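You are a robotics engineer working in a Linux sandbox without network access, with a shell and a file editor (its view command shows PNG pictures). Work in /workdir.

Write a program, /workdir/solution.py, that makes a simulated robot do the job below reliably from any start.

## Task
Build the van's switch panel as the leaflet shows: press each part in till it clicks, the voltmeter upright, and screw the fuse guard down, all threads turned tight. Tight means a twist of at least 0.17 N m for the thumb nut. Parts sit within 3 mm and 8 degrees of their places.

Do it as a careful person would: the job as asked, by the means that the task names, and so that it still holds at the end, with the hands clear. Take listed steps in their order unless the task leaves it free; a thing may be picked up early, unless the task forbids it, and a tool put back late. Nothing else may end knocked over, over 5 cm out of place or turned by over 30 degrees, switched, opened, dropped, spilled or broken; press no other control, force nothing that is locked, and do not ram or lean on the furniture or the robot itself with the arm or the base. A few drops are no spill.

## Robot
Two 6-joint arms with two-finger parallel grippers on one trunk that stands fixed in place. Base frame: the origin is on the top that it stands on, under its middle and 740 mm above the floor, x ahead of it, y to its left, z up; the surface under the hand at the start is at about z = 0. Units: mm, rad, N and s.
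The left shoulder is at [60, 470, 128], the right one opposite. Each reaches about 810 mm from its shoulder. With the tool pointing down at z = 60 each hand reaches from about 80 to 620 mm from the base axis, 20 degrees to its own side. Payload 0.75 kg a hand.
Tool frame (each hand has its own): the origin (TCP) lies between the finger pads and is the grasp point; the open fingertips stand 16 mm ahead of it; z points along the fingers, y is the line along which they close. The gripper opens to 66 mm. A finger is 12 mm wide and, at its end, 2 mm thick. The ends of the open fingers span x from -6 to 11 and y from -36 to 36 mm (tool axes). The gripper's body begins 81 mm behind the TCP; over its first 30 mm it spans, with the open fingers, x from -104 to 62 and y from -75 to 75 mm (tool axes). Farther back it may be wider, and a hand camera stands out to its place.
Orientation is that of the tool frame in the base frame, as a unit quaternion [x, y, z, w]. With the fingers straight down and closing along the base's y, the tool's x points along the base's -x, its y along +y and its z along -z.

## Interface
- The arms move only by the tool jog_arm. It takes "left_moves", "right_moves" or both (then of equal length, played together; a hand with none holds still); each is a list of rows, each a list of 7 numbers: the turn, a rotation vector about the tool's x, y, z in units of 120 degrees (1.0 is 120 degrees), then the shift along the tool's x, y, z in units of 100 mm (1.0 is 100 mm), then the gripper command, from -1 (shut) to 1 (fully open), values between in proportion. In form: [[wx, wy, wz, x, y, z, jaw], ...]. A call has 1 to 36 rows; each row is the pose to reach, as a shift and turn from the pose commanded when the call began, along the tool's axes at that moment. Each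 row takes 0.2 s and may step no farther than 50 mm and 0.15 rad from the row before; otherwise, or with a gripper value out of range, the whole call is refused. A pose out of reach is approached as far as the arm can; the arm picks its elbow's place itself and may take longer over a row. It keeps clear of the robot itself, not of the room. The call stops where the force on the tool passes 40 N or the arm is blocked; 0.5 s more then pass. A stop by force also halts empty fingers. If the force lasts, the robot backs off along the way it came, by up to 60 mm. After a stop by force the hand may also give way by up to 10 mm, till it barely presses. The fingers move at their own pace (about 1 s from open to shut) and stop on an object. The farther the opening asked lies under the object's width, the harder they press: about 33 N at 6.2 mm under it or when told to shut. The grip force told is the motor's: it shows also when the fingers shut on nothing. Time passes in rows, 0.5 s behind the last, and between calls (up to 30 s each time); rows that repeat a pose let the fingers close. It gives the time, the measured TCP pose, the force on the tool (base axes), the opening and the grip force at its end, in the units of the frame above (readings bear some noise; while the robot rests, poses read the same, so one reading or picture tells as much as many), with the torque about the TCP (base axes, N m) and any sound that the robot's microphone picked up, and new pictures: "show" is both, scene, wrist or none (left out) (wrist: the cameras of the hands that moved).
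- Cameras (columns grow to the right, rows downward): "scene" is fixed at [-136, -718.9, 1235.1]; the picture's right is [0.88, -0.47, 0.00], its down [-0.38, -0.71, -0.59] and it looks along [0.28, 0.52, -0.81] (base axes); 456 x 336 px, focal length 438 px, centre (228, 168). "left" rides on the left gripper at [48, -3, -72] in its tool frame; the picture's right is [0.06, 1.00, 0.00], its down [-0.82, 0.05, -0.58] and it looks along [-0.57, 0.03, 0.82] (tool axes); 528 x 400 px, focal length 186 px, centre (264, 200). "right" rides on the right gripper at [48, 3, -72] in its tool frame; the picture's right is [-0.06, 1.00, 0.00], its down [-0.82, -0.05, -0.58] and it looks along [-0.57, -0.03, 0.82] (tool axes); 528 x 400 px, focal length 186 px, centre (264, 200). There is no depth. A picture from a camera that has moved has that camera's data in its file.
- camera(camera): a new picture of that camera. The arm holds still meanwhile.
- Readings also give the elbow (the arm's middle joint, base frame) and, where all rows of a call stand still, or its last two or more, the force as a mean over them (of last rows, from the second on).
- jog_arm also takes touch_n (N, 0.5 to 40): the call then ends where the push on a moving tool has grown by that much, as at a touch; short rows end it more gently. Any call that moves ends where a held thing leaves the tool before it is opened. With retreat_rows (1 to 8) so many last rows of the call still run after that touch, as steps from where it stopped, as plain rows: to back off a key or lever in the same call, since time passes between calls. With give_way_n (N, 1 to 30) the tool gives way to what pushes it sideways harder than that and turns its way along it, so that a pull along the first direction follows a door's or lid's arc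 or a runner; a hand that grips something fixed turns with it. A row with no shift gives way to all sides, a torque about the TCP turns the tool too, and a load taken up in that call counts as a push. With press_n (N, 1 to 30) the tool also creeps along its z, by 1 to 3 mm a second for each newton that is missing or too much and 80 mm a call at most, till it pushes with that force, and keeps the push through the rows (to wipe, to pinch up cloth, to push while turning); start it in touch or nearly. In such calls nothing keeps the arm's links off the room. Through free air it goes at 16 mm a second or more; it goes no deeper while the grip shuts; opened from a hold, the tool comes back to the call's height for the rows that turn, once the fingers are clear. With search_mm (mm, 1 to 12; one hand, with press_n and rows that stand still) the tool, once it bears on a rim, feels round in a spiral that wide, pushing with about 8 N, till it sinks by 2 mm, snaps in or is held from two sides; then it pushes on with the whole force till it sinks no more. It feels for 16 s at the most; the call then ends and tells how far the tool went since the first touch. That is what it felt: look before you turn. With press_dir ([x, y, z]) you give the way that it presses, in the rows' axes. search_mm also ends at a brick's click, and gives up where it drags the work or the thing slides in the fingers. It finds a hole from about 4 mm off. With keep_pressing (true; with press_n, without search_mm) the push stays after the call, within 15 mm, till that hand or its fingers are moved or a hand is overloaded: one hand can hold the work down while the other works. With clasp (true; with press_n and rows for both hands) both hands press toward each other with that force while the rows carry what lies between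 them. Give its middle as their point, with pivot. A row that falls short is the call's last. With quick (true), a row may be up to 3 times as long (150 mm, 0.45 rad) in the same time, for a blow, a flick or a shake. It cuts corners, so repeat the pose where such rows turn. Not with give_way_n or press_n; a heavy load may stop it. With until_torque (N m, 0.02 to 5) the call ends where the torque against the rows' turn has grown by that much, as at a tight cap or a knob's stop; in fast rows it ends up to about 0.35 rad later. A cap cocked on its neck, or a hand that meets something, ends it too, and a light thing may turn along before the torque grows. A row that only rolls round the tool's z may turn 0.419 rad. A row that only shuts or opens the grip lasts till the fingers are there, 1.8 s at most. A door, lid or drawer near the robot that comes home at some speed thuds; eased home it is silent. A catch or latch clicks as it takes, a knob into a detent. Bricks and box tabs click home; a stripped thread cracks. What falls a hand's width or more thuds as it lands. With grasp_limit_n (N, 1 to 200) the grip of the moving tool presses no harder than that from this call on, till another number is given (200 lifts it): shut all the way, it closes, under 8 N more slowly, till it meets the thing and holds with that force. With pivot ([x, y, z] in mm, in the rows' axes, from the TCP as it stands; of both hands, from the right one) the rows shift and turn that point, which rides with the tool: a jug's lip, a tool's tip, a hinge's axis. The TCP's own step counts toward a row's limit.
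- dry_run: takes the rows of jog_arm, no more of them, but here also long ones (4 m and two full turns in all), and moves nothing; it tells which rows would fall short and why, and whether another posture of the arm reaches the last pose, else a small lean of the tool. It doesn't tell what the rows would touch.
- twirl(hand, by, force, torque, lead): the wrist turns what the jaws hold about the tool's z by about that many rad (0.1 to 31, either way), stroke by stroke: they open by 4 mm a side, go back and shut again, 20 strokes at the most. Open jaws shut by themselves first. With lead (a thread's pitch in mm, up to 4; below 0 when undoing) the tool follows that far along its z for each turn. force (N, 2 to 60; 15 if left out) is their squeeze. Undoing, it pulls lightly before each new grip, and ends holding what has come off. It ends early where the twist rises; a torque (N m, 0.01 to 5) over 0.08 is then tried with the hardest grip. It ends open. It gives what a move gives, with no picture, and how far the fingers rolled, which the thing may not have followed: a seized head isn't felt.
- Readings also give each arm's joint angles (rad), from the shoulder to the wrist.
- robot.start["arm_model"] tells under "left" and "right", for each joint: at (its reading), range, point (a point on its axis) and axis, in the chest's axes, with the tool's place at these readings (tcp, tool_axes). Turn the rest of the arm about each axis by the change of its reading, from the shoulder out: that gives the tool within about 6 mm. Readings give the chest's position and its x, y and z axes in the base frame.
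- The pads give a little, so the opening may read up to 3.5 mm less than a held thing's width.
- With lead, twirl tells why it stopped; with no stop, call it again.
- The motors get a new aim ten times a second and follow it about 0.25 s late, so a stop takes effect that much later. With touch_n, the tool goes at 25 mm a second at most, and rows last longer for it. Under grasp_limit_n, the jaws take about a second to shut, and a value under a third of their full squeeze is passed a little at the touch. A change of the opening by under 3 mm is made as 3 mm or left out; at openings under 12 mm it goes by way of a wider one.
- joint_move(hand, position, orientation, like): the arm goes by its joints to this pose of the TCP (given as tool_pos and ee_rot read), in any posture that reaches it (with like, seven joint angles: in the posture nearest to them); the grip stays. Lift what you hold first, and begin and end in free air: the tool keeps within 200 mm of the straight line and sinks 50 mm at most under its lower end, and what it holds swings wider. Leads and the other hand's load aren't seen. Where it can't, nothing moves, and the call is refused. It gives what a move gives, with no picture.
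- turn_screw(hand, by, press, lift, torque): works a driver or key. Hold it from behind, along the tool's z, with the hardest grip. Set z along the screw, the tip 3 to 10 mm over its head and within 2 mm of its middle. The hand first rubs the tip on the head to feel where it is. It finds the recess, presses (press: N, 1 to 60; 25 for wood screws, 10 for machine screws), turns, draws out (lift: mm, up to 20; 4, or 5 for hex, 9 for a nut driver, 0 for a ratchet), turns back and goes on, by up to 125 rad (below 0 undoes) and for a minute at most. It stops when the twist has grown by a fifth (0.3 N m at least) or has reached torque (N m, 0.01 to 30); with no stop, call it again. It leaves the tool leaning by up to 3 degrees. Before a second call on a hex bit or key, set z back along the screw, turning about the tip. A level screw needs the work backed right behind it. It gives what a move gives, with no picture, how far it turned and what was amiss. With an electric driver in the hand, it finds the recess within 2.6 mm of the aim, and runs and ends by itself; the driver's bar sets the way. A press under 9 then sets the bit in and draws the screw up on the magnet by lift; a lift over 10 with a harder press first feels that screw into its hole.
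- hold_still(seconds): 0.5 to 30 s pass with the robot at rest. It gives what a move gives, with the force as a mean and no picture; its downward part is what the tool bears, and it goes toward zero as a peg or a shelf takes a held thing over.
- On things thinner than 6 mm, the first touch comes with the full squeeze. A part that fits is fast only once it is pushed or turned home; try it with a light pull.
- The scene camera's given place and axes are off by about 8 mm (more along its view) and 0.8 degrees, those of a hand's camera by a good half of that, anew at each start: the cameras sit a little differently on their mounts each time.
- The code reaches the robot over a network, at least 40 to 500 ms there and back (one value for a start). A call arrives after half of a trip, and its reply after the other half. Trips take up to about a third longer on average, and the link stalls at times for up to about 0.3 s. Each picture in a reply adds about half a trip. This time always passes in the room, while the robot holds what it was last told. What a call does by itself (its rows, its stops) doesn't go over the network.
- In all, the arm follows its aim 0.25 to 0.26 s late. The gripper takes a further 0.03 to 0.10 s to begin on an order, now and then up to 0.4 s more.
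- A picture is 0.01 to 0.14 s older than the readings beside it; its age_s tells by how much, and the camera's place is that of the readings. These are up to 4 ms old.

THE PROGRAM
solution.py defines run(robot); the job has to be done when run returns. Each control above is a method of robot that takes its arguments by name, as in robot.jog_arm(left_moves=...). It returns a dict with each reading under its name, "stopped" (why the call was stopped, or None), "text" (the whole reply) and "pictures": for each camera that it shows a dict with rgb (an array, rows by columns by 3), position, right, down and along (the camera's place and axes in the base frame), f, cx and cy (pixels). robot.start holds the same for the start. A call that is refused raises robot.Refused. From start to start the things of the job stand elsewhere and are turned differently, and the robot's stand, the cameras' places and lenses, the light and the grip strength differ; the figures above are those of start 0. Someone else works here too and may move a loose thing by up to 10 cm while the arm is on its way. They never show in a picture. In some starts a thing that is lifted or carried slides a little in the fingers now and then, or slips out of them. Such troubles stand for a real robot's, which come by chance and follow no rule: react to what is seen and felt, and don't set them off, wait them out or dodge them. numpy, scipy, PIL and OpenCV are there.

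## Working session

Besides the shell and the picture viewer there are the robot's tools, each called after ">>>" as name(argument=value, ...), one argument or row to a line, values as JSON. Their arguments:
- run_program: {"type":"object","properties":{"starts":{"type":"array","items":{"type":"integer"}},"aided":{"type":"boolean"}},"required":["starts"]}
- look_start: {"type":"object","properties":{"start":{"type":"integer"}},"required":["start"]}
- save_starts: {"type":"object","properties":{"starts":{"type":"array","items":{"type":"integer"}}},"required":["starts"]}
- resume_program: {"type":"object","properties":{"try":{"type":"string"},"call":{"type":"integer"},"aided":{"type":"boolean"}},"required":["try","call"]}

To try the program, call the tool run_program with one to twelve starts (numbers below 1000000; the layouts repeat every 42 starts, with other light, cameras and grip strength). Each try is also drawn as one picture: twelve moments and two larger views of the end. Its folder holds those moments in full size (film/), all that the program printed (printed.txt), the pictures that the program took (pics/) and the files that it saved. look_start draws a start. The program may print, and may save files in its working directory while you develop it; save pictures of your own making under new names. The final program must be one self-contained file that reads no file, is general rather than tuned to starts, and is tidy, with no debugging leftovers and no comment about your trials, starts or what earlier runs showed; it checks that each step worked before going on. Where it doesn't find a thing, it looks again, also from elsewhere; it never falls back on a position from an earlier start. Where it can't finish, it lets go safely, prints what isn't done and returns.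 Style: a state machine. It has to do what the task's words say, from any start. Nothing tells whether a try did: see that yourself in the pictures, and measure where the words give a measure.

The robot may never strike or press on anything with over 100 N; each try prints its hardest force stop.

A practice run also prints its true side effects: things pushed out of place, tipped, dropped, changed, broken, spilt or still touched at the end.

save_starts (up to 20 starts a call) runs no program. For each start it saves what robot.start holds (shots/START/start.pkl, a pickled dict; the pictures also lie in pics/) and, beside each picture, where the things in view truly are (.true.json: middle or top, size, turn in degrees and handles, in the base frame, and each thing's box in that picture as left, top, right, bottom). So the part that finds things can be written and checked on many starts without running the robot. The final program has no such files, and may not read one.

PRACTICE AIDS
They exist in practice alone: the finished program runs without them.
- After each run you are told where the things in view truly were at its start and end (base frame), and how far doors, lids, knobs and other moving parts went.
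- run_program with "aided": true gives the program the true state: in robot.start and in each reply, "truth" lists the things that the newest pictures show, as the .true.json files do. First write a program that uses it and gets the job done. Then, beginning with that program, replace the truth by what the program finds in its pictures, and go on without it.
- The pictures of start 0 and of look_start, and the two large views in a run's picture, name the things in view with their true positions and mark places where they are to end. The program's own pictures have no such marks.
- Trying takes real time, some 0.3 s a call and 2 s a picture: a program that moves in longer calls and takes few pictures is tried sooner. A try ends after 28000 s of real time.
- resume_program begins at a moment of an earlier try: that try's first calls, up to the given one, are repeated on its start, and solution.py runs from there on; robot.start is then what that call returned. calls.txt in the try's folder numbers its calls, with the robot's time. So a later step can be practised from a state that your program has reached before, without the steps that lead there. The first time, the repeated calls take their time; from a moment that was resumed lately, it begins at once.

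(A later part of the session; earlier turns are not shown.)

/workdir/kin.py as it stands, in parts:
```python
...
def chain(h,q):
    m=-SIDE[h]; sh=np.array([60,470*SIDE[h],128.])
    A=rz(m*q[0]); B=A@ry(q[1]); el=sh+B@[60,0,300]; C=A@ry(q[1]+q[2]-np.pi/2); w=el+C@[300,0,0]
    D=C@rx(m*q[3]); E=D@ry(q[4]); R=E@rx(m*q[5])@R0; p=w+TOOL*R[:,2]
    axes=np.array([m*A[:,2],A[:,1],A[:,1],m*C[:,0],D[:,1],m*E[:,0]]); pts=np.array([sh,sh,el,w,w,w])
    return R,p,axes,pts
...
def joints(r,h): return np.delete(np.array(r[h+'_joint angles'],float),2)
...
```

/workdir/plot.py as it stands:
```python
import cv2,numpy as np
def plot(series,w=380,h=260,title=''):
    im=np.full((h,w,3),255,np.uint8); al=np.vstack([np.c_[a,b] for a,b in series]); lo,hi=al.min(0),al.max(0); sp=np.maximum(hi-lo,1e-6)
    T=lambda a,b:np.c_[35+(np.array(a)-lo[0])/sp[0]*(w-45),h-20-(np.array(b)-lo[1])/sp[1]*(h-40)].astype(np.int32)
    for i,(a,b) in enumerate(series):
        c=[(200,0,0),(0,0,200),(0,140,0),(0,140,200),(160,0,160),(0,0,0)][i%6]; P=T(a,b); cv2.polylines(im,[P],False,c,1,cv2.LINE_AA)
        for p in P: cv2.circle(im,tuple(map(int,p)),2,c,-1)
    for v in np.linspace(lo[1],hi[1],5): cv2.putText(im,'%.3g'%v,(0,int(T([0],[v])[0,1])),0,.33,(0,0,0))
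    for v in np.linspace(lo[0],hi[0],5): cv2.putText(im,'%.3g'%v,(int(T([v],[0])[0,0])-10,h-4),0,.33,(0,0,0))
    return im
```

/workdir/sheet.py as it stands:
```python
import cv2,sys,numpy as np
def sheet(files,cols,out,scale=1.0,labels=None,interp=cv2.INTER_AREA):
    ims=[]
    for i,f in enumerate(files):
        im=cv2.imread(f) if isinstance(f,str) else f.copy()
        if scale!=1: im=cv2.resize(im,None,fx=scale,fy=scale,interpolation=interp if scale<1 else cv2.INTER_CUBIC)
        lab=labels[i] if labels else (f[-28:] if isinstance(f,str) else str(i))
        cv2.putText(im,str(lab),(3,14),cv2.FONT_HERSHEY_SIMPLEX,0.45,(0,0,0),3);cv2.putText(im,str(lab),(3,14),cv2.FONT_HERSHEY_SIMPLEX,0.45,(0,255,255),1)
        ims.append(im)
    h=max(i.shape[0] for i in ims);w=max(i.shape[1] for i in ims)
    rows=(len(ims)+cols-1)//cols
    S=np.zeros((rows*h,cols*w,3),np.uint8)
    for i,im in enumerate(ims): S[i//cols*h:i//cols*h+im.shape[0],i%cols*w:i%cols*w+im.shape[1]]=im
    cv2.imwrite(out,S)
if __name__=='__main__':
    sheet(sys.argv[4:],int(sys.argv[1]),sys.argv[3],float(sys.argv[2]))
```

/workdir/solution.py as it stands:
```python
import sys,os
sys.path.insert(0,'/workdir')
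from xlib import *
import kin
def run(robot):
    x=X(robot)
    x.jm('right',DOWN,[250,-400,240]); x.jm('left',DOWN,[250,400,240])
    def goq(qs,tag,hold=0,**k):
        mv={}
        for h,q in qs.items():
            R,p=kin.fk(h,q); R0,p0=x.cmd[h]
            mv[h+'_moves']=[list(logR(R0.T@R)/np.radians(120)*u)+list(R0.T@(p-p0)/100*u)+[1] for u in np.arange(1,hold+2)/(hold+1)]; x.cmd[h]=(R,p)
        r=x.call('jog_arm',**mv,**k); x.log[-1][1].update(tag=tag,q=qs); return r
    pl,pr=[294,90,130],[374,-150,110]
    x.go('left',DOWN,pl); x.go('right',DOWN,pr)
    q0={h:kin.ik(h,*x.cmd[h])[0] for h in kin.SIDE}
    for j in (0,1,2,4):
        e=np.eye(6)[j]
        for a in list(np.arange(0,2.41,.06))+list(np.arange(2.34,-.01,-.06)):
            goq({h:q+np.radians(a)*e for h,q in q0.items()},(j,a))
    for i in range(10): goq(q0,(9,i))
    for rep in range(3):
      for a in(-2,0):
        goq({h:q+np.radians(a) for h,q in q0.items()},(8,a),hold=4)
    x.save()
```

>>> run_program(
  starts=[0],
  aided=true,
)

```text
start 0: the program ran to its end; ended at 317 s after 344 calls; force stops 0; side effects: none; picture: runs/009_start0/film.png
truly, at the start (base frame, mm): fuse guard middle [406.0, -302.0, 18.0], turned 93.0 degrees; rocker module middle [180.0, 392.0, 17.0], turned 173.0 degrees; rocker module middle [196.0, 271.0, 21.0], turned -17.0 degrees; rocker module middle [175.0, 180.0, 16.0], turned -172.0 degrees; rocker module middle [374.0, 304.0, 21.0], turned 13.0 degrees; blade fuse middle [411.0, 255.0, 12.0], turned 69.0 degrees; blade fuse middle [434.0, 398.0, 12.0], turned 173.0 degrees; blade fuse middle [237.0, 407.0, 12.0], turned 142.0 degrees; blade fuse middle [320.0, 323.0, 12.0], turned 8.0 degrees; voltmeter middle [216.0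, -268.0, 26.0], turned -161.0 degrees; charging module middle [503.0, -289.0, 17.0], turned -89.0 degrees; outlet module middle [199.0, -198.0, 26.0], turned 79.0 degrees; dimmer knob middle [326.0, -374.0, 17.0], turned -8.0 degrees; thumb nut middle [345.0, -316.0, 16.0], turned 87.0 degrees; thumb nut middle [286.0, -456.0, 12.0], turned -33.0 degrees; switch console middle [340.0, -20.0, 45.0], turned -90.0 degrees
truly, at the end (base frame, mm): fuse guard middle [406.0, -302.0, 18.0], turned 93.0 degrees; rocker module middle [180.0, 392.0, 17.0], turned 173.0 degrees; rocker module middle [196.0, 271.0, 21.0], turned -17.0 degrees; rocker module middle [175.0, 180.0, 16.0], turned -172.0 degrees; rocker module middle [374.0, 304.0, 21.0], turned 13.0 degrees; blade fuse middle [411.0, 255.0, 12.0], turned 69.0 degrees; blade fuse middle [434.0, 398.0, 12.0], turned 173.0 degrees; blade fuse middle [237.0, 407.0, 12.0], turned 142.0 degrees; blade fuse middle [320.0, 323.0, 12.0], turned 8.0 degrees; charging module middle [503.0, -289.0, 17.0], turned -89.0 degrees; outlet module middle [199.0, -198.0, 26.0], turned 79.0 degrees; dimmer knob middle [326.0, -374.0, 17.0], turned -8.0 degrees; thumb nut middle [345.0, -316.0, 16.0], turned 87.0 degrees; thumb nut middle [286.0, -456.0, 12.0], turned -33.0 degrees; switch console middle [340.0, -20.0, 45.0], turned -90.0 degrees; switch kit board middle [330.0, -20.0, 11.0], turned -90.0 degrees
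```

```bash
cd /workdir; R=$(ls -d runs/*start0 | tail -1); python3 - $R <<'E'
import pickle,sys,numpy as np,kin
from plot import plot
from sheet import sheet
np.set_printoptions(linewidth=200,suppress=True,precision=2)
L=[(k,r) for n,k,r in pickle.load(open(sys.argv[1]+'/log.pkl','rb')) if k and 'tag' in k]
ims=[]
for h in('left','right'):
  for j in (0,1,2,4):
    S=[(k,r) for k,r in L if k['tag'][0]==j]; R,p,ax,pt=kin.chain(h,S[0][0]['q'][h]); d=np.cross(ax[j],p-pt[j]); lev=np.linalg.norm(d); d/=lev
    a=np.array([k['tag'][1] for k,r in S]); P=np.array([r[h+'_tool_pos'] for k,r in S])-p
    Q=np.degrees([kin.joints(r,h)-S[0][0]['q'][h] for k,r in S])
    ims.append(plot([(a,np.degrees(P@d/lev)),(a,Q[:,j]),(a,a)]+[(a,Q[:,i]) for i in (0,1,2,4) if i!=j],400,380))
sheet(ims,4,'view/a.png')
for k,r in L[-16:]: print(k['tag'],r['left_tool_pos'],r['right_tool_pos'])
E
```

```text
(9, 0) [292.6, 93.2, 121.0] [372.4, -151.4, 100.5]
(9, 1) [292.6, 93.1, 121.1] [372.4, -151.5, 100.5]
(9, 2) [293.0, 92.9, 121.1] [372.3, -151.5, 100.5]
(9, 3) [293.0, 92.8, 121.1] [372.3, -151.5, 100.5]
(9, 4) [293.1, 92.7, 121.2] [372.3, -151.5, 100.5]
(9, 5) [293.1, 92.6, 121.2] [372.3, -151.5, 100.5]
(9, 6) [293.1, 92.5, 121.3] [372.3, -151.5, 100.5]
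(9, 7) [293.2, 92.4, 121.3] [372.3, -151.5, 100.5]
(9, 8) [293.2, 92.4, 121.4] [372.3, -151.5, 100.5]
(9, 9) [293.1, 92.4, 121.5] [372.3, -151.5, 100.5]
(8, -2) [316.7, 91.5, 136.1] [395.3, -155.1, 118.2]
(8, 0) [295.8, 91.8, 126.7] [375.3, -151.6, 105.4]
(8, -2) [315.8, 90.5, 138.6] [396.1, -156.4, 118.3]
(8, 0) [296.8, 90.9, 126.7] [374.1, -152.6, 105.8]
(8, -2) [315.7, 90.5, 137.9] [395.7, -156.9, 117.7]
(8, 0) [295.8, 91.6, 127.1] [374.5, -153.3, 105.5]
```

View /workdir/view/a.png

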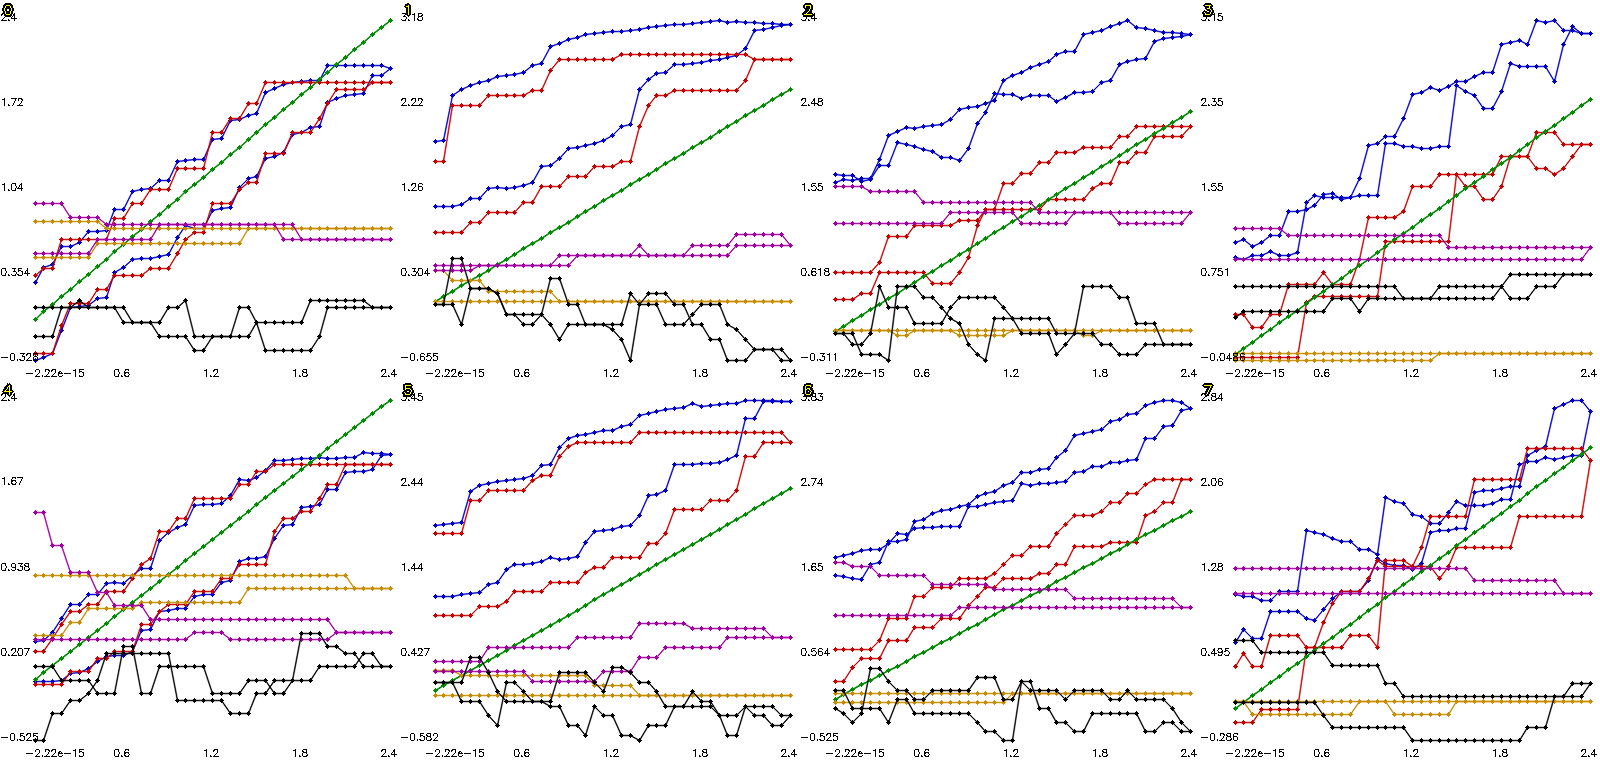

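```bash
cd /workdir; cat > lag.py <<'E'
import pickle,numpy as np,kin
from xlib import *
np.set_printoptions(linewidth=200,suppress=True,precision=2)
def near(h,R,p,q): 
    s=kin.ik(h,R,p); return min(s,key=lambda a:np.abs(a-q).sum()) if s else None
def grav(h,q):
    R,p,ax,pt=kin.chain(h,q); el,w=pt[2],pt[3]; hand=p-R[:,2]*110
    M=[((pt[1]+el)/2,8,1),((el+w)/2,9,2),(hand,9,5)]
    return np.array([sum(ax[i]@np.cross(P-pt[i],[0,0,-m])/1000 for P,m,k in M if k>=i) for i in range(6)])
al=[]
for run in['006_start0','006_start1','006_start4','006_start10']:
    L=pickle.load(open(f'runs/{run}/log.pkl','rb'))
    for h in('left','right'):
        X=[]
        for (n0,k0,r0),(n,k,r) in zip(L[1:],L[2:]):
            if h+'_moves' not in k: continue
            q=near(h,Rot.from_quat(r[h+'_ee_rot']).as_matrix(),r[h+'_tool_pos'],kin.joints(r,h)); c=near(h,*k['cmd'][h],q); c0=near(h,*k0['cmd'][h],kin.joints(r0,h))
            X.append((np.degrees(c-q),np.degrees(c-c0),grav(h,q)))
        X=np.array(X); al.append(X); s=''
        for j in range(6):
            k=abs(X[:,1,j])>3; sg=np.sign(X[k,1,j]); g=X[k,2,j]
            A=np.c_[sg,g,sg*abs(g)] if j in(1,) else np.c_[sg,g] if j in(2,3,4) else np.c_[sg]
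            w=np.linalg.lstsq(A,X[k,0,j],rcond=None)[0]; s+=f' {w} {(A@w-X[k,0,j]).std():.2f} |'
        print(run[4:],h[0],s)
X=np.vstack(al)
for j in range(6):
    k=abs(X[:,1,j])>3; sg=np.sign(X[k,1,j]); g=X[k,2,j]; A=np.c_[sg,g,sg*abs(g),0*g+1]
    w=np.linalg.lstsq(A,X[k,0,j],rcond=None)[0]; print(j,w,(A@w-X[k,0,j]).std().round(2),g.min().round(1),g.max().round(1))
E
python3 lag.py
```

```text
start0 l  [0.26] 0.15 | [ 0.35 -0.14  0.03] 0.24 | [ 0.37 -0.15] 0.38 | [ 0.12 -0.58] 0.07 | [-0.03 -0.64] 0.28 | [0.33] 0.19 |
start0 r  [0.26] 0.14 | [-0.1  -0.15  0.11] 0.20 | [ 0.49 -0.12] 0.37 | [ 0.26 -1.19] 0.49 | [ 0.2  -0.09] 0.24 | [0.31] 0.39 |
start1 l  [0.34] 0.08 | [ 0.8  -0.13 -0.01] 0.11 | [ 0.5  -0.16] 0.23 | [ 0.05 -0.78] 0.07 | [ 0.08 -0.89] 0.24 | [0.34] 0.14 |
start1 r  [0.29] 0.07 | [-0.01 -0.15  0.09] 0.12 | [ 0.53 -0.14] 0.23 | [ 0.19 -0.95] 0.23 | [0.16 0.29] 0.16 | [0.32] 0.28 |
start4 l  [0.27] 0.08 | [ 0.32 -0.15  0.05] 0.19 | [ 0.5  -0.14] 0.31 | [ 0.17 -0.54] 0.21 | [0.14 0.  ] 0.24 | [0.37] 0.18 |
start4 r  [0.17] 0.07 | [-0.04 -0.15  0.09] 0.17 | [ 0.37 -0.14] 0.31 | [ 0.03 -0.91] 0.23 | [-0.07 -0.95] 0.16 | [0.33] 0.22 |
start10 l  [0.28] 0.10 | [-0.45 -0.14  0.15] 0.18 | [ 0.51 -0.15] 0.31 | [ 0.19 -0.66] 0.22 | [ 0.14 -0.64] 0.22 | [0.34] 0.24 |
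start10 r  [0.28] 0.11 | [ 0.23 -0.15  0.06] 0.16 | [ 0.41 -0.12] 0.25 | [ 0.19 -0.67] 0.15 | [ 0.09 -0.49] 0.22 | [0.35] 0.22 |
0 [ 0.27  0.    0.   -0.01] 0.11 0.0 0.0
1 [ 0.11 -0.13  0.07 -0.09] 0.19 2.4 9.8
2 [-1.2  -0.53  0.42  1.55] 0.31 3.6 4.3
3 [ 0.12 -0.82  0.12  0.02] 0.27 -0.5 0.5
4 [ 0.1  -0.6  -0.23 -0.01] 0.25 -0.4 0.5
5 [ 0.34  0.   -0.   -0.02] 0.24 -0.0 0.0
```

```bash
cd /workdir; df -h . | tail -1; python3 -c "
import pickle,numpy as np
D=[pickle.load(open(f'shots/{s}/start.pkl','rb')) for s in range(45)]
for k in ['chest position','left_tool_pos','right_tool_pos']:
    a=np.array([d[k] for d in D]); print(k,a.min(0),a.max(0))
print(np.array([d['chest axes'] for d in D]).std(0).max(), set(d['pictures']['left']['f'] for d in D), set(tuple(d['arm_model']['left']['point'][1]) for d in D))
print([list(np.round(d['pictures']['scene']['position'],-1).astype(int).tolist())+[round(d['pictures']['scene']['f'])] for d in D[:3]])
"
mkdir -p src; cat > src/a_base.py <<'E'
"""Builds the van's switch panel with two arms and their hand cameras.

All places are in the bench frame: its origin lies on the bench under the middle of the
console, x points away from the robot, y to its left, z up. Each arm learns where it stands in
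that frame, and how far its joints and its camera are off, by looking at the console.
Lengths are in mm, angles in rad unless a name or a call says degrees.
"""
import itertools
from dataclasses import dataclass, field

import cv2
import numpy as np
from scipy.optimize import least_squares
from scipy.spatial.transform import Rotation


class Setback(Exception):
    """A step did not work out; the state machine decides what to do next."""


# ----------------------------------------------------------------------------------------------
# Poses, as 4 x 4 matrices
# ----------------------------------------------------------------------------------------------

def pose(axes=np.eye(3), place=(0, 0, 0)):
    result = np.eye(4)
    result[:3, :3] = axes
    result[:3, 3] = place
    return result


def shift(x, y, z):
    return pose(place=(x, y, z))


def spin(vector):
    return cv2.Rodrigues(np.array(vector, float))[0]


def spin_vector(axes):
    return Rotation.from_matrix(axes[:3, :3]).as_rotvec()


def turn(axis, angle):
    """The pose that is turned by an angle about the coordinate axis 0, 1 or 2."""
    result = np.eye(4)
    i, j = (axis + 1) % 3, (axis + 2) % 3
    result[i, i] = result[j, j] = np.cos(angle)
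    result[j, i] = np.sin(angle)
    result[i, j] = -result[j, i]
    return result


def turn_deg(axis, degrees):
    return turn(axis, np.radians(degrees))


def nudge(step):
    """The pose of a rotation vector followed by a shift."""
    return pose(spin(step[:3]), step[3:6])


def difference(start, end):
    """The step that nudges one pose into another, in the axes of the first."""
    step = inverse(start) @ end
    return np.r_[spin_vector(step), step[:3, 3]]


def inverse(frame):
    return pose(frame[:3, :3].T, -frame[:3, :3].T @ frame[:3, 3])


def carry(frame, points):
    return np.asarray(points) @ frame[:3, :3].T + frame[:3, 3]


def unit(vectors):
    vectors = np.asarray(vectors, float)
    return vectors / np.maximum(np.linalg.norm(vectors, axis=-1, keepdims=True), 1e-12)


def length(vector):
    return float(np.linalg.norm(vector))


def wrap(angle, period=2 * np.pi):
    return (angle + period / 2) % period - period / 2


def heading(vector):
    return np.arctan2(vector[1], vector[0])


def lean(vector):
    """The angle in degrees between a unit vector and straight up."""
    return np.degrees(np.arccos(np.clip(vector[2], -1, 1)))


DOWN = turn_deg(1, 180)


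# ----------------------------------------------------------------------------------------------
# Arm kinematics
# ----------------------------------------------------------------------------------------------

UPPER_ARM, ELBOW_SET, FOREARM, HAND_LENGTH = 300.0, 60.0, 300.0, 199.7
FLANGE = turn_deg(1, 90)


class Linkage:
    """One arm's six joints, as its motors read them, in the robot's base frame."""

    def __init__(self, name, start):
        model = start["arm_model"][name]
        self.shoulder = np.add(start["chest position"], model["point"][1])
        self.sense = np.sign(model["axis"][0][2])
        self.low, self.high = np.delete(model["range"], 2, axis=0).T

    def frames(self, q):
        waist = shift(*self.shoulder) @ turn(2, self.sense * q[0])
        upper = waist @ turn(1, q[1])
        elbow = upper @ shift(ELBOW_SET, 0, UPPER_ARM) @ turn(1, q[2] - np.pi / 2)
        wrist = elbow @ shift(FOREARM, 0, 0) @ turn(0, self.sense * q[3])
        hand = wrist @ turn(1, q[4])
        tool = hand @ turn(0, self.sense * q[5]) @ shift(HAND_LENGTH, 0, 0) @ FLANGE
        return waist, upper, elbow, wrist, hand, tool

    def tool(self, q):
        return self.frames(q)[-1]

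    def axes(self, q):
        """A point on each joint's axis, the axis itself, and the tool's pose."""
        frames = self.frames(q)
        columns = ((2, self.sense), (1, 1), (1, 1), (0, self.sense), (1, 1), (2, self.sense))
        axes = np.array([frame[:3, i] * sign for frame, (i, sign) in zip(frames, columns)])
        return np.array([frame[:3, 3] for frame in frames]), axes, frames[-1]

    def weight_torques(self, q):
        points, axes, tool = self.axes(q)
        weights = (((points[1] + points[2]) / 2, 8.0, 1), ((points[2] + points[3]) / 2, 9.0, 2),
                   (carry(tool, (0, 0, -110)), 9.0, 5))
        torques = np.zeros(6)
        for centre, weight, last_joint in weights:
            arms = centre - points
            about = (axes[:, 1] * arms[:, 0] - axes[:, 0] * arms[:, 1]) * weight / 1000
            torques[:last_joint + 1] += about[:last_joint + 1]
        return torques

    def solutions(self, tool):
        """The elbow-up joint angles that give a tool pose, whatever the joints' ranges."""
        wrist = carry(tool, (0, 0, -HAND_LENGTH)) - self.shoulder
        out, span, upper = np.hypot(*wrist[:2]), length(wrist), np.hypot(UPPER_ARM, ELBOW_SET)
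        if not 60 < span < upper + FOREARM - 0.2:
            return []
        waist = heading(wrist)
        rise = np.arctan2(wrist[2], out) + np.arccos(
            (upper ** 2 + span ** 2 - FOREARM ** 2) / (2 * upper * span))
        shoulder = np.pi / 2 - rise - np.arctan2(ELBOW_SET, UPPER_ARM)
        pitch = -np.arctan2(wrist[2] - upper * np.sin(rise), out - upper * np.cos(rise))
        m = (turn(2, waist) @ turn(1, pitch))[:3, :3].T @ tool[:3, :3] @ FLANGE[:3, :3].T
        return [np.array([self.sense * waist, shoulder, pitch - shoulder + np.pi / 2,
                          self.sense * np.arctan2(s * m[1, 0], -s * m[2, 0]),
                          s * np.arccos(np.clip(m[0, 0], -1, 1)),
                          self.sense * np.arctan2(s * m[0, 1], s * m[0, 2])]) for s in (1, -1)]

    def nearest(self, tool, q):
        found = [q + wrap(option - q) for option in self.solutions(tool)]
        return min(found, key=lambda option: np.abs(option - q).sum()) if found else None

    def room(self, q):
        """How far the joint nearest to its stop is from it."""
        return float(np.minimum(q - self.low, self.high - q).min())


E
cat > src/c_view.py <<'E'
# ----------------------------------------------------------------------------------------------
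# Pictures
# ----------------------------------------------------------------------------------------------

def sample(image, pixels):
    """The image's values at pixel positions, which may come in an array of any shape."""
    flat = (pixels.reshape(-1, 2) - 0.5).astype(np.float32)
    grid = np.vstack([flat, np.zeros((1024 - len(flat) % 1024, 2), np.float32)])
    values = cv2.remap(image, grid.reshape(-1, 1024, 2), None, cv2.INTER_LINEAR,
                       borderMode=cv2.BORDER_REPLICATE)
    values = values.reshape(-1, *image.shape[2:])[:len(flat)]
    return values.reshape(pixels.shape[:-1] + image.shape[2:])


class View:
    """A hand camera's picture, with the arm's joints and opening when it was taken."""

    def __init__(self, picture, arm):
        self.rgb = np.asarray(picture["rgb"]).astype(np.float32)
        self.focal = picture["f"]
        self.centre = np.array([picture["cx"], picture["cy"]])
        self.arm = arm
        self.joints = arm.joints
        self.opening = arm.opening
        self.tool = arm.tool_at(self.joints)
        self.camera = self.tool @ arm.mount()
        self.free = self.beside_fingers()

    def beside_fingers(self):
        m=(cv2.GaussianBlur(self.rgb,(0,0),1).max(2)<105).astype(np.uint8); m[:150]=0
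        n,l=cv2.connectedComponents(m); k=np.isin(l,[v for v in (l[380,30],l[380,500],l[240,60],l[240,470]) if v])
        k=cv2.dilate(k.astype(np.uint8),np.ones((7,7))); k[:2]=k[-2:]=1;k[:,:2]=k[:,-2:]=1; return (1-k).astype(np.float32)

    def pixels(self, seen):
        """The pixels of points that are given in the camera's frame."""
        return self.centre + self.focal * seen[..., :2] / np.maximum(seen[..., 2:], 1.0)

    def project(self, points):
        return self.pixels(carry(inverse(self.camera), points))

    def rays(self, pixels):
        flat = (np.asarray(pixels, float) - self.centre) / self.focal
        return np.concatenate([flat, np.ones_like(flat[..., :1])], -1) @ self.camera[:3, :3].T

    def on_level(self, pixels, height):
        """Where the rays through pixels meet a level plane; far off where they miss it."""
        rays, eye = self.rays(pixels), self.camera[:3, 3]
        return eye + rays * (height - eye[2]) / np.minimum(rays[..., 2:], -1e-3)

    def shows(self, points):
        return sample(self.free, self.project(points)) > 0.99

    def across(self, seen, along):
        """Pixels of edge points in the camera's frame, and the edge's direction and normal there."""
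        pixels = self.pixels(seen)
        tangents = unit(self.pixels(seen + 0.1 * along) - pixels)
        return pixels, tangents, np.c_[-tangents[:, 1], tangents[:, 0]]

    def profiles(self, image, pixels, tangents, normals, reach):
        """The slope of an image across edges, every half pixel, and which edges lie in the open."""
        steps = np.arange(-reach - 1, reach + 1.01, 0.5)
        line = pixels[:, None] + steps[:, None] * normals[:, None]
        values = sum(sample(image, line + side * tangents[:, None]) for side in (-1, 0, 1)) / 3
        return steps[2:-2], values[:, 4:] - values[:, :-4], sample(self.free, line).min(1) > 0.99

    def slopes(self, seen, normals):
        """How pixels move along their normals as points in the camera's frame move."""
        depth = seen[:, 2:]
        return self.focal / depth * np.c_[normals, -(normals * seen[:, :2]).sum(1, keepdims=True) / depth]


def strongest(steps, strength, reach):
    """Offset and height of each profile's best peak, near ones preferred; no peak gives zero."""
    rows = np.arange(len(strength))
    best = (strength * np.exp(-0.5 * (steps / reach) ** 2)).argmax(1).clip(1, len(steps) - 2)
    before, peak, after = (strength[rows, best + i] for i in (-1, 0, 1))
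    fine = np.clip(0.5 * (before - after) / np.minimum(before - 2 * peak + after, -1e-6), -1, 1)
    return steps[best] + 0.5 * fine, np.where((peak >= before) & (peak >= after), peak, 0)


# ----------------------------------------------------------------------------------------------
# The console as a landmark
# ----------------------------------------------------------------------------------------------

def rectangle_marks(x, y, size_x, size_y, bright_side, spacing=3.0):
    marks = []
    for nx, ny in ((1, 0), (-1, 0), (0, 1), (0, -1)):
        span = (size_y if nx else size_x) - 2
        count = max(1, int(span / spacing))
        for t in ((np.arange(count) + 0.5) / count - 0.5) * span:
            marks.append([x + nx * size_x / 2 + abs(ny) * t, y + ny * size_y / 2 + abs(nx) * t,
                          FACE, bright_side * nx, bright_side * ny, 0])
    return marks


def circle_marks(x, y, diameter):
    return [[x + diameter / 2 * np.cos(a), y + diameter / 2 * np.sin(a), FACE, np.cos(a), np.sin(a), 0]
            for a in np.linspace(0, 2 * np.pi, 28, endpoint=False)]


def face_marks():
    """Points on the edges of the console's face, each with the direction to the white side."""
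    marks = rectangle_marks(0, 0, *CONSOLE, -1, spacing=5.0)
    for y in COLUMNS:
        marks += rectangle_marks(ROCKER_ROW, y, *ROCKER_HOLE, 1)
        marks += rectangle_marks(6.4, y, 3.3, 31.2, 1) + rectangle_marks(-16.6, y, 3.3, 23.8, 1)
    for x, y in ROUND_HOLES.values():
        marks += circle_marks(x, y, ROUND_HOLE)
    return np.array(marks)


FACE_MARKS = face_marks()


def find_console(view):
    """Where the console lies in the view's frame, by its pattern alone: (score, pose)."""
    x, y = np.meshgrid(np.arange(-93, 94, 6.0), np.arange(-177, 178, 6.0))
    points = np.c_[x.ravel(), y.ravel(), np.full(x.size, FACE)]
    x, y = points[:, 0], points[:, 1]
    pattern = ((abs(x) < CONSOLE[0] / 2) & (abs(y) < CONSOLE[1] / 2)).astype(float)
    for column in COLUMNS:
        pattern[(abs(x - ROCKER_ROW) < ROCKER_HOLE[0] / 2) & (abs(y - column) < ROCKER_HOLE[1] / 2)] = -0.3
        pattern[(abs(x - FUSE_ROW) < 6) & (abs(y - column) < 12.5)] = 0
    for hole_x, hole_y in ROUND_HOLES.values():
        pattern[np.hypot(x - hole_x, y - hole_y) < ROUND_HOLE / 2] = -0.3
    white = cv2.GaussianBlur(view.rgb.min(2), (0, 0), 2)

    def best_of(centre, yaws, spans, step):
        places = np.array([(a, b, 0) for a in np.arange(-spans[0], spans[0] + 1, step)
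                           for b in np.arange(-spans[1], spans[1] + 1, step)]) + centre
        found = []
        for yaw in yaws:
            pixels = view.project(carry(turn_deg(2, yaw), points) + places[:, None])
            shown, seen = sample(view.free, pixels), sample(white, pixels)
            count = shown.sum(1, keepdims=True) + 1e-6
            seen = seen - (seen * shown).sum(1, keepdims=True) / count
            wanted = pattern - (pattern * shown).sum(1, keepdims=True) / count
            score = (seen * wanted * shown).sum(1) / np.sqrt(
                (seen ** 2 * shown).sum(1) * (wanted ** 2 * shown).sum(1) + 1e-6)
            score *= np.minimum(1, 2 * count[:, 0] / len(points))
            found.append((score.max(), yaw, places[score.argmax()]))
        return max(found, key=lambda item: item[0])

    _, yaw, place = best_of(np.zeros(3), range(-20, 21, 5), (100, 160), 10)
    score, yaw, place = best_of(place, yaw + np.arange(-4, 5, 2), (9, 9), 3)
    return score, shift(*place) @ turn_deg(2, yaw)


def sight_console(view, reach):
    """The camera's pose by the console's edges, and its covariance; None where they do not fit."""
    white, camera, bloom = view.rgb.min(2), view.camera, 0.0
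    points, towards_white = FACE_MARKS[:, :3], FACE_MARKS[:, 3:]
    trust = np.diag([3e4, 3e4, 3e4, 0.5, 0.5, 0.5, 20.0]) / reach ** 2
    for width in [w for w in (14, 10, 8, 6, 4, 3, 2, 2) if w <= reach]:
        seen = carry(inverse(camera), points)
        pixels, tangents, normals = view.across(seen, np.cross(towards_white, (0, 0, 1)) @ camera[:3, :3])
        whiter = view.pixels(seen + 0.1 * towards_white @ camera[:3, :3]) - pixels
        normals *= np.sign((whiter * normals).sum(1, keepdims=True))
        steps, slope, clear = view.profiles(white, pixels, tangents, normals, width)
        offsets, strength = strongest(steps, slope, width)
        good = clear & (strength > 25) & (seen[:, 2] > 20)
        if good.sum() < 40:
            return None
        found, normals = (pixels + offsets[:, None] * normals)[good], normals[good]
        for _ in range(4):
            seen = carry(inverse(camera), points[good])
            errors = ((found - view.pixels(seen)) * normals).sum(1) - bloom
            slopes = view.slopes(seen, normals)
            jacobian = np.c_[np.cross(slopes, seen), -slopes, np.ones(len(seen))]
            weights = 1 / (1 + (5 * errors / width) ** 2) ** 2
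            normal = jacobian.T @ (jacobian * weights[:, None]) + trust
            step = np.linalg.solve(normal, jacobian.T @ (weights * errors))
            camera, bloom = camera @ nudge(step), bloom + step[6]
    fitting = int((abs(errors) < 0.7).sum())
    if fitting < 50 or fitting < 0.6 * len(errors):
        return None
    return camera, np.linalg.inv(normal)[:6, :6]


E
cat > src/b_kit.py <<'E'
# ----------------------------------------------------------------------------------------------
# The kit
# ----------------------------------------------------------------------------------------------

MAT, FACE = 9.0, 48.0
CONSOLE = (150.0, 320.0)
COLUMNS = (108.0, 69.0, 30.0, -9.0)
ROCKER_ROW, FUSE_ROW = 33.9, -46.0
ROCKER_HOLE, ROUND_HOLE = (36.2, 20.8), 28.4
ROUND_HOLES = {"voltmeter": (33.9, -78.0), "charger": (33.9, -130.0), "outlet": (-40.0, -130.0)}


E
cat > src/f_arm.py <<'E'
# ----------------------------------------------------------------------------------------------
# One arm: calibration and motion
# ----------------------------------------------------------------------------------------------

ROW_TURN, ROW_SHIFT, ROWS_PER_CALL = np.radians(120), 100.0, 36
FULL_OPENING = 66.0
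FRICTION_LAG = np.radians([0.27, 0.11, 0.47, 0.15, 0.10, 0.34])
LOAD_LAG = np.radians([0.0, 0.07, 0.0, 0.0, 0.0, 0.0])
SAG = np.radians([0.0, 0.143, 0.14, 0.8, 0.6, 0.0])
ERROR_SPREAD = np.r_[np.radians([8, 0.7, 0.7, 3, 2]), np.radians([0.6, 0.6, 4]), 5, 5, 5, 200, 200, 5]
SIGHT_NOISE = np.diag(np.r_[np.radians([0.07] * 3), 0.2, 0.2, 0.2] ** 2)


def read_pose(reply, name):
    return pose(Rotation.from_quat(reply[name + "_ee_rot"]).as_matrix(), reply[name + "_tool_pos"])


class Arm:
    """Turns poses in the bench frame into the robot's rows, and its readings back into poses."""

    def __init__(self, robot, name):
        self.robot, self.name = robot, name
        self.side = 1 if name == "left" else -1
        self.linkage = Linkage(name, robot.start)
        picture = robot.start["pictures"][name]
        camera = pose(np.array([picture["right"], picture["down"], picture["along"]]).T, picture["position"])
        self.given_mount = nudge(difference(read_pose(robot.start, name), camera))
        self.offsets = np.zeros(6)
        self.mount_error = np.zeros(6)
        self.base = np.zeros(3)
        self.sightings = []
        self.jaw = 1.0
        self.take_readings(robot.start)
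        self.aim = self.joints - self.sag(self.joints)

    # -- what the arm knows of itself

    def take_readings(self, reply):
        self.reply = reply
        coarse = np.delete(reply[self.name + "_joint angles"], 2)
        fine = self.linkage.nearest(read_pose(reply, self.name), coarse)
        self.joints = fine if fine is not None and np.abs(fine - coarse).max() < 0.01 else coarse
        self.opening = reply[self.name + "_opening"]
        self.force = np.array(reply[self.name + "_ft_force"])

    def tool_at(self, q):
        return shift(*self.base) @ self.linkage.tool(q + self.offsets)

    @property
    def tool(self):
        return self.tool_at(self.joints)

    def mount(self):
        return self.given_mount @ nudge(self.mount_error)

    def postures(self, tool):
        return [wrap(q - self.offsets) for q in self.linkage.solutions(shift(*-self.base) @ tool)]

    def posture_near(self, tool, q):
        found = self.linkage.nearest(shift(*-self.base) @ tool, q + self.offsets)
        return None if found is None else found - self.offsets

    def calibrate(self):
        """Fits the joints' offsets, the camera's mount and the arm's place to all sightings."""
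        start = np.r_[self.offsets[:5], self.mount_error, self.base]
        expected = np.r_[np.zeros(11), self.base[:2], 0]
        weights = [np.linalg.inv(np.linalg.cholesky(spread + SIGHT_NOISE)) for _, _, spread in self.sightings]

        def misfit(values):
            self.offsets = np.r_[values[:5], self.offsets[5]]
            self.mount_error, self.base = values[5:11], values[11:]
            mount = self.mount()
            errors = [weight @ difference(camera, self.tool_at(q) @ mount)
                      for (q, camera, _), weight in zip(self.sightings, weights)]
            return np.r_[np.ravel(errors), (values - expected) / ERROR_SPREAD]

        best = least_squares(misfit, start, x_scale=ERROR_SPREAD, loss="soft_l1", f_scale=2.0)
        return float(np.sqrt(np.mean(misfit(best.x) ** 2)))

    def sight(self, view, reach):
        found = sight_console(view, reach)
        if found is not None:
            self.sightings.append((view.joints, *found))
        return found is not None

    def look(self):
        return View(self.robot.camera(camera=self.name)["pictures"][self.name], self)

    # -- rows

    def sag(self, q):
        return SAG * self.linkage.weight_torques(q)

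    def lag(self, q):
        return FRICTION_LAG + LOAD_LAG * abs(self.linkage.weight_torques(q))

    def aims(self, path):
        """Aims that lead a path by what friction and weight will hold the joints back."""
        q, aims = self.joints, []
        lead = np.clip(self.aim + self.sag(q) - q, -self.lag(q), self.lag(q))
        for target in path:
            lag = self.lag(target)
            lead = np.clip(lead + 40 * (target - q), -lag, lag)
            aims.append(target + lead - self.sag(target))
            q = target
        return aims

    def send(self, aims, look=False, **options):
        """Plays aims as rows; gives the picture if one is asked for."""
        while aims:
            now, aims = aims[:ROWS_PER_CALL], aims[ROWS_PER_CALL:]
            start = self.linkage.tool(self.aim)
            steps = [difference(start, self.linkage.tool(aim)) for aim in now]
            rows = [[*map(float, step[:3] / ROW_TURN), *map(float, step[3:] / ROW_SHIFT), self.jaw] for step in steps]
            show = "wrist" if look and not aims else "none"
            self.take_readings(self.robot.jog_arm(**{self.name + "_moves": rows}, show=show, **options))
            self.aim = now[-1]
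            if self.reply["stopped"]:
                self.aim = self.joints
                raise Setback(f"the {self.name} arm was stopped: {self.reply['stopped']}")
        return View(self.reply["pictures"][self.name], self) if look else None

    def follow(self, path, look=False, **options):
        """Goes through joint postures, one to a row or more where a row would be too long."""
        aims, last = [], self.aim
        for aim in self.aims(path):
            step = difference(self.linkage.tool(last), self.linkage.tool(aim))
            count = int(max(length(step[:3]) / 0.135, length(step[3:]) / 45)) + 1
            aims += [last + (aim - last) * (i + 1) / count for i in range(count)]
            last = aim
        return self.send(aims + [last] * (2 if look else 1), look, **options)

    def swing(self, start, end):
        """The postures on the way by the joints."""
        count = int(np.abs(end - start).max() / 0.1) + 2
        return [start + (end - start) * t for t in (1 - np.cos(np.linspace(0, np.pi, count + 3)[1:])) / 2]

    def line(self, q, end, step=12.0):
        """The postures on the straight way from a posture to a tool pose; None if there is none."""
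        start = self.tool_at(q)
        way = difference(start, end)
        count = int(max(length(way[3:]) / step, length(way[:3]) / 0.1)) + 1
        path = []
        for i in range(count):
            following = self.posture_near(start @ nudge(way * (i + 1) / count), q)
            if following is None or self.linkage.room(following) < 0.03 or np.abs(following - q).max() > 0.35:
                return None
            q = following
            path.append(q)
        return path

    def glide(self, end, step=12.0, look=False, **options):
        path = self.line(self.joints, end, step)
        if path is None:
            raise Setback(f"the {self.name} arm cannot go straight there")
        return self.follow(path, look, **options)

    def set_jaw(self, opening, look=False, **options):
        self.jaw = float(np.clip(2 * opening / FULL_OPENING - 1, -1, 1))
        return self.send([self.aim] * 2, look, **options)

    def reset_aim(self, q):
        """Goes to a posture in free air by the one call that takes an absolute pose."""
        tool = self.linkage.tool(q)
        self.take_readings(self.robot.joint_move(
            hand=self.name, position=tool[:3, 3].tolist(), like=np.insert(q, 2, 0).tolist(),
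            orientation=Rotation.from_matrix(tool[:3, :3]).as_quat().tolist()))
        self.aim = q


E
cat > build.py <<'E'
import glob,sys
src=''.join(open(f).read() for f in sorted(glob.glob('/workdir/src/*.py'))).rstrip()+'\n'
open('/workdir/core.py','w').write(src)
if len(sys.argv)>1 and sys.argv[1]=='final': open('/workdir/solution.py','w').write(src)
elif len(sys.argv)>1: open('/workdir/solution.py','w').write(src+'\n\nimport sys\nsys.path.insert(0,"/workdir")\nimport dev\ndev.hook(globals())\n'+open('/workdir/exp/'+sys.argv[1]+'.py').read())
E
cat > dev.py <<'E'
"""development hooks: logging of views, truth"""
import pickle,numpy as np,cv2,os,time,glob
np.set_printoptions(linewidth=200,suppress=True,precision=2)
VIEWS=[]; STATE={'truth':{},'tag':'','n':0}
class Rec:
    def __init__(s,r): s.r=r; s.start=r.start; s.Refused=r.Refused; s.note(r.start); os.makedirs('v',exist_ok=True)
    def note(s,rep):
        if rep.get('truth'): STATE['truth']=rep['truth']
    def __getattr__(s,n):
        f=getattr(s.r,n)
        def g(**k):
            rep=f(**k); s.note(rep); STATE['n']+=1; STATE['t']=rep.get('t',STATE.get('t')); return rep
        return g
def hook(G):
    V=G['View']; init=V.__init__
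    def new(self,picture,arm):
        init(self,picture,arm); self.id=len(VIEWS)
        cv2.imwrite(f'v/{self.id:03d}.png',np.asarray(picture['rgb'])[...,::-1],[cv2.IMWRITE_PNG_COMPRESSION,1])
        VIEWS.append(dict(id=self.id,arm=arm.name,joints=self.joints,opening=self.opening,f=self.focal,tool=self.tool,camera=self.camera,tag=STATE['tag'],truth=STATE['truth'],call=STATE['n'],cal=(arm.offsets.copy(),arm.mount_error.copy(),arm.base.copy(),arm.given_mount)))
    V.__init__=new
def tag(t): STATE['tag']=t
def save(**k): pickle.dump(dict(views=VIEWS,**k),open('dev.pkl','wb'))
def load(run):
    run=glob.glob(f'/workdir/runs/{run}*')[0]; d=pickle.load(open(run+'/dev.pkl','rb')); d['dir']=run; return d
def arm_of(name,cal):
    import core
    class R: start=pickle.load(open('/workdir/shots/0/start.pkl','rb'))
    a=core.Arm(R,name); a.offsets,a.mount_error,a.base,a.given_mount=cal; return a
def view(d,i,cal=None):
    import core
    v=d['views'][i]; a=arm_of(v['arm'],cal or v['cal']); a.joints=v['joints']; a.opening=v['opening']
    V=core.View(dict(rgb=cv2.imread(f"{d['dir']}/v/{i:03d}.png")[...,::-1],f=v['f'],cx=264.,cy=200.),a); V.id=i; V.truth=v['truth']; V.tag=v['tag']; return V
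E
mkdir -p exp; cat > exp/common.py <<'E'
def startup(robot):
    arms={n:Arm(robot,n) for n in('left','right')}
    for a in arms.values():
        a.base=np.array([-340.,0,0]); a.reset_aim(a.postures(shift(-110,a.side*400,230)@DOWN)[0])
    for a in arms.values():
        dev.tag('cal')
        v=a.follow(a.swing(a.joints,a.postures(shift(-20,a.side*90,230)@DOWN)[0]),look=True)
        sc,T=find_console(v); v.camera=inverse(T)@v.camera; ok=a.sight(v,14); a.base=a.base-T[:3,3]; a.calibrate()
        log=[]
        for (y,z,yaw,tx,ty) in[(90,150,0,0,0),(60,140,60,0,20),(60,140,-60,0,-15),(60,130,-120,25,0),(40,120,-90,40,0),(100,130,0,25,25),(130,130,30,-20,0),(90,130,90,0,-20),(90,120,-30,10,-30)]:
            T=shift(-15,a.side*y,z)@turn_deg(0,-a.side*tx)@turn_deg(1,ty)@turn_deg(2,a.side*yaw)@DOWN
            qs=[q for q in a.postures(T) if a.linkage.room(q)>.05 and q[4]>.2]
            if not qs: log.append('x'); continue
            v=a.follow(a.swing(a.joints,qs[0]),look=True); n=len(a.sightings)
            ok=a.sight(v,14 if n<4 else 6)
            log.append((round(length(difference(v.camera,a.sightings[-1][1])[3:]),1),round(a.calibrate(),2)) if ok else None)
        print(a.name,round(sc,2),log,np.degrees(a.offsets),np.degrees(a.mount_error[:3]),a.mount_error[3:],a.base)
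        a.follow(a.swing(a.joints,a.postures(shift(-110,a.side*400,230)@DOWN)[0]))
    return arms
def cals(arms): return {n:(a.offsets,a.mount_error,a.base,a.given_mount) for n,a in arms.items()}
def goto(a,T,look=True):
    qs=[q for q in a.postures(T) if a.linkage.room(q)>.05 and q[4]>-.3]
    if not qs: print('no way',T[:3,3]); return
    return a.follow(a.swing(a.joints,min(qs,key=lambda q:abs(q-a.joints).sum())),look=look)
E
cat > exp/geo.py <<'E'
exec(open('/workdir/exp/common.py').read())
def run(robot):
    robot=dev.Rec(robot); arms=startup(robot); L,R=arms['left'],arms['right']
    th=robot.start['truth']; O=np.array([t['centre'] for t in th if t['name']=='switch console'][0])*[1,1,0]
    try:
        for a in(L,R):
            dev.tag('finger'); goto(a,shift(20,a.side*90,110)@turn_deg(2,-90*a.side)@DOWN,False)
            for o in(66,50,35,20,0): a.set_jaw(o); a.send([a.aim]*3,look=True)
            a.set_jaw(66); goto(a,shift(-110,a.side*400,230)@DOWN,False)
        dev.tag('hand')
        goto(R,shift(-50,-130,260)@turn_deg(0,80)@turn_deg(2,-90)@DOWN,False)
        for yaw in(0,-45,-90,-180):
            goto(L,shift(-50,70,170)@turn_deg(2,yaw)@DOWN,False); R.look()
        goto(L,shift(-110,400,230)@DOWN,False); goto(R,shift(-110,-400,230)@DOWN,False)
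        seen=set()
        for t in th:
            key=(t['name'],t['tilt']>45)
            if 'switch' in t['name'] or key in seen or (t['name'] in('rocker module','blade fuse') and t['tilt'] not in (84,90)): continue
            seen.add(key); c=np.array(t['centre'])-O; a=L if c[1]>0 else R; dev.tag((t['name'],c,t['yaw'],t['tilt']))
            if t['name']=='fuse guard': c=carry(shift(*c)@turn_deg(2,t['yaw']),(85,0,0))
            goto(a,shift(c[0],c[1],170)@DOWN,False)
            for yaw,tilt in((0,-15),(0,25),(60,10),(120,15),(-60,20),(-120,10)):
                T=shift(*c)@turn_deg(2,yaw)@turn_deg(1,-tilt)@DOWN@shift(-10,0,-55); goto(a,T)
            goto(a,shift(c[0],c[1],170)@DOWN,False); goto(a,shift(-110,a.side*400,230)@DOWN,False)
    finally: dev.save(cal=cals(arms),O=O)
E
python3 build.py geo
```

```text
/dev/vda        252G  1.8G   80G   3% /
chest position [ -0.2  -0.2 127.8] [  0.3   0.2 128.2]
left_tool_pos [263.6   6.9 202.3] [397.  471.3 319.2]
right_tool_pos [ 274.5 -470.1  225.6] [441.7 -85.4 356.4]
7.248669524577818e-05 {186.3} {(60.0, 470.0, 0.0)}
[[-140, -720, 1240, 438], [-310, -630, 560, 441], [-150, 810, 1120, 462]]
```

>>> run_program(
  starts=[0],
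  aided=true,
)

```text
start 0: the program ran to its end; ended at 545 s after 148 calls; force stops 0; side effects: none; picture: runs/010_start0/film.png
truly, at the start (base frame, mm): fuse guard middle [406.0, -302.0, 18.0], turned 93.0 degrees; rocker module middle [180.0, 392.0, 17.0], turned 173.0 degrees; rocker module middle [196.0, 271.0, 21.0], turned -17.0 degrees; rocker module middle [175.0, 180.0, 16.0], turned -172.0 degrees; rocker module middle [374.0, 304.0, 21.0], turned 13.0 degrees; blade fuse middle [411.0, 255.0, 12.0], turned 69.0 degrees; blade fuse middle [434.0, 398.0, 12.0], turned 173.0 degrees; blade fuse middle [237.0, 407.0, 12.0], turned 142.0 degrees; blade fuse middle [320.0, 323.0, 12.0], turned 8.0 degrees; voltmeter middle [216.0, -268.0, 26.0], turned -161.0 degrees; charging module middle [503.0, -289.0, 17.0], turned -89.0 degrees; outlet module middle [199.0, -198.0, 26.0], turned 79.0 degrees; dimmer knob middle [326.0, -374.0, 17.0], turned -8.0 degrees; thumb nut middle [345.0, -316.0, 16.0], turned 87.0 degrees; thumb nut middle [286.0, -456.0, 12.0], turned -33.0 degrees; switch console middle [340.0, -20.0, 45.0], turned -90.0 degrees
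truly, at the end (base frame, mm): fuse guard middle [406.0, -302.0, 18.0], turned 93.0 degrees; rocker module middle [180.0, 392.0, 17.0], turned 173.0 degrees; rocker module middle [196.0, 271.0, 21.0], turned -17.0 degrees; rocker module middle [175.0, 180.0, 16.0], turned -172.0 degrees; rocker module middle [374.0, 304.0, 21.0], turned 13.0 degrees; blade fuse middle [411.0, 255.0, 12.0], turned 69.0 degrees; blade fuse middle [320.0, 323.0, 12.0], turned 8.0 degrees; voltmeter middle [216.0, -268.0, 26.0], turned -161.0 degrees; charging module middle [503.0, -289.0, 17.0], turned -89.0 degrees; outlet module middle [199.0, -198.0, 26.0], turned 79.0 degrees; dimmer knob middle [326.0, -374.0, 17.0], turned -8.0 degrees; thumb nut middle [345.0, -316.0, 16.0], turned 87.0 degrees; thumb nut middle [286.0, -456.0, 12.0], turned -33.0 degrees; orange t-shirt middle [398.0, -757.0, 32.0], its own corners (two of the hem, then the upper outer ends) [[337.0, -761.0, 2.0], [390.0, -755.0, 1.0], [431.0, -858.0, 1.0], [347.0, -682.0, 1.0]], the middle of its top edge [481.0, -766.0, 3.0], 18% lying open
left 0.87 [(0.9, 0.27), (0.9, 0.33), (1.5, 0.41), (0.5, 0.42), (0.7, 0.45), (0.1, 0.44), (0.5, 0.46), (0.7, 0.45), (0.6, 0.47)] [-0.16 -0.16 -0.06  0.78 -0.66  0.  ] [ 0.36  1.14 -1.39] [0.35 0.69 2.2 ] [-342.02   21.46   -5.91]
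right 0.76 [(0.9, 0.35), (5.8, 0.41), (0.9, 0.43), (0.8, 0.49), (0.5, 0.49), (0.2, 0.49), (0.8, 0.5), (0.4, 0.5), (0.9, 0.56)] [ 0.06  0.14 -0.02 -0.66  0.41  0.  ] [-0.01 -0.4   0.63] [-0.78  2.24  7.31] [-339.77   21.22   -4.96]
no way [-141.71  287.04   76.71]
no way [-124.15 -248.26   81.9 ]
no way [-141.15 -178.26   81.9 ]
```

```bash
cd /workdir; python3 - <<'E'
import dev,cv2,numpy as np
from sheet import sheet
d=dev.load('010')
f=lambda v:cv2.imread(f"{d['dir']}/v/{v['id']:03d}.png")
H=[cv2.rotate(f(v)[:230,64:464],cv2.ROTATE_180) for v in d['views'] if v['tag']=='hand']
sheet(H,2,'view/a.png',2)
print([(v['id'],v['opening']) for v in d['views'] if v['tag']=='finger'])
import core
ims=[];lab=[]
for v in d['views']:
    if isinstance(v['tag'],tuple):
        V=dev.view(d,v['id']); u=V.project(np.array(v['tag'][1])-[0,0,6]).astype(int); r=40 if 'fuse' in v['tag'][0] and 'guard' not in v['tag'][0] else 48
        im=cv2.copyMakeBorder(f(v),100,100,100,100,0)[u[1]+100-r:u[1]+100+r,u[0]+100-r:u[0]+100+r]; ims.append(cv2.resize(im,(200,200),interpolation=cv2.INTER_CUBIC)); lab.append(v['id'])
sheet(ims,8,'view/b.png',labels=lab)
E
```

```text
[(20, 65.9), (21, 50.0), (22, 35.1), (23, 20.0), (24, 0.0), (25, 65.9), (26, 50.0), (27, 35.1), (28, 20.0), (29, 0.0)]Traceback (most recent call last):
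  File "<stdin>", line 13, in <module>
cv2.error: OpenCV(4.12.0) /io/opencv/modules/imgproc/src/resize.cpp:4208: error: (-215:Assertion failed) !ssize.empty() in function 'resize'
```

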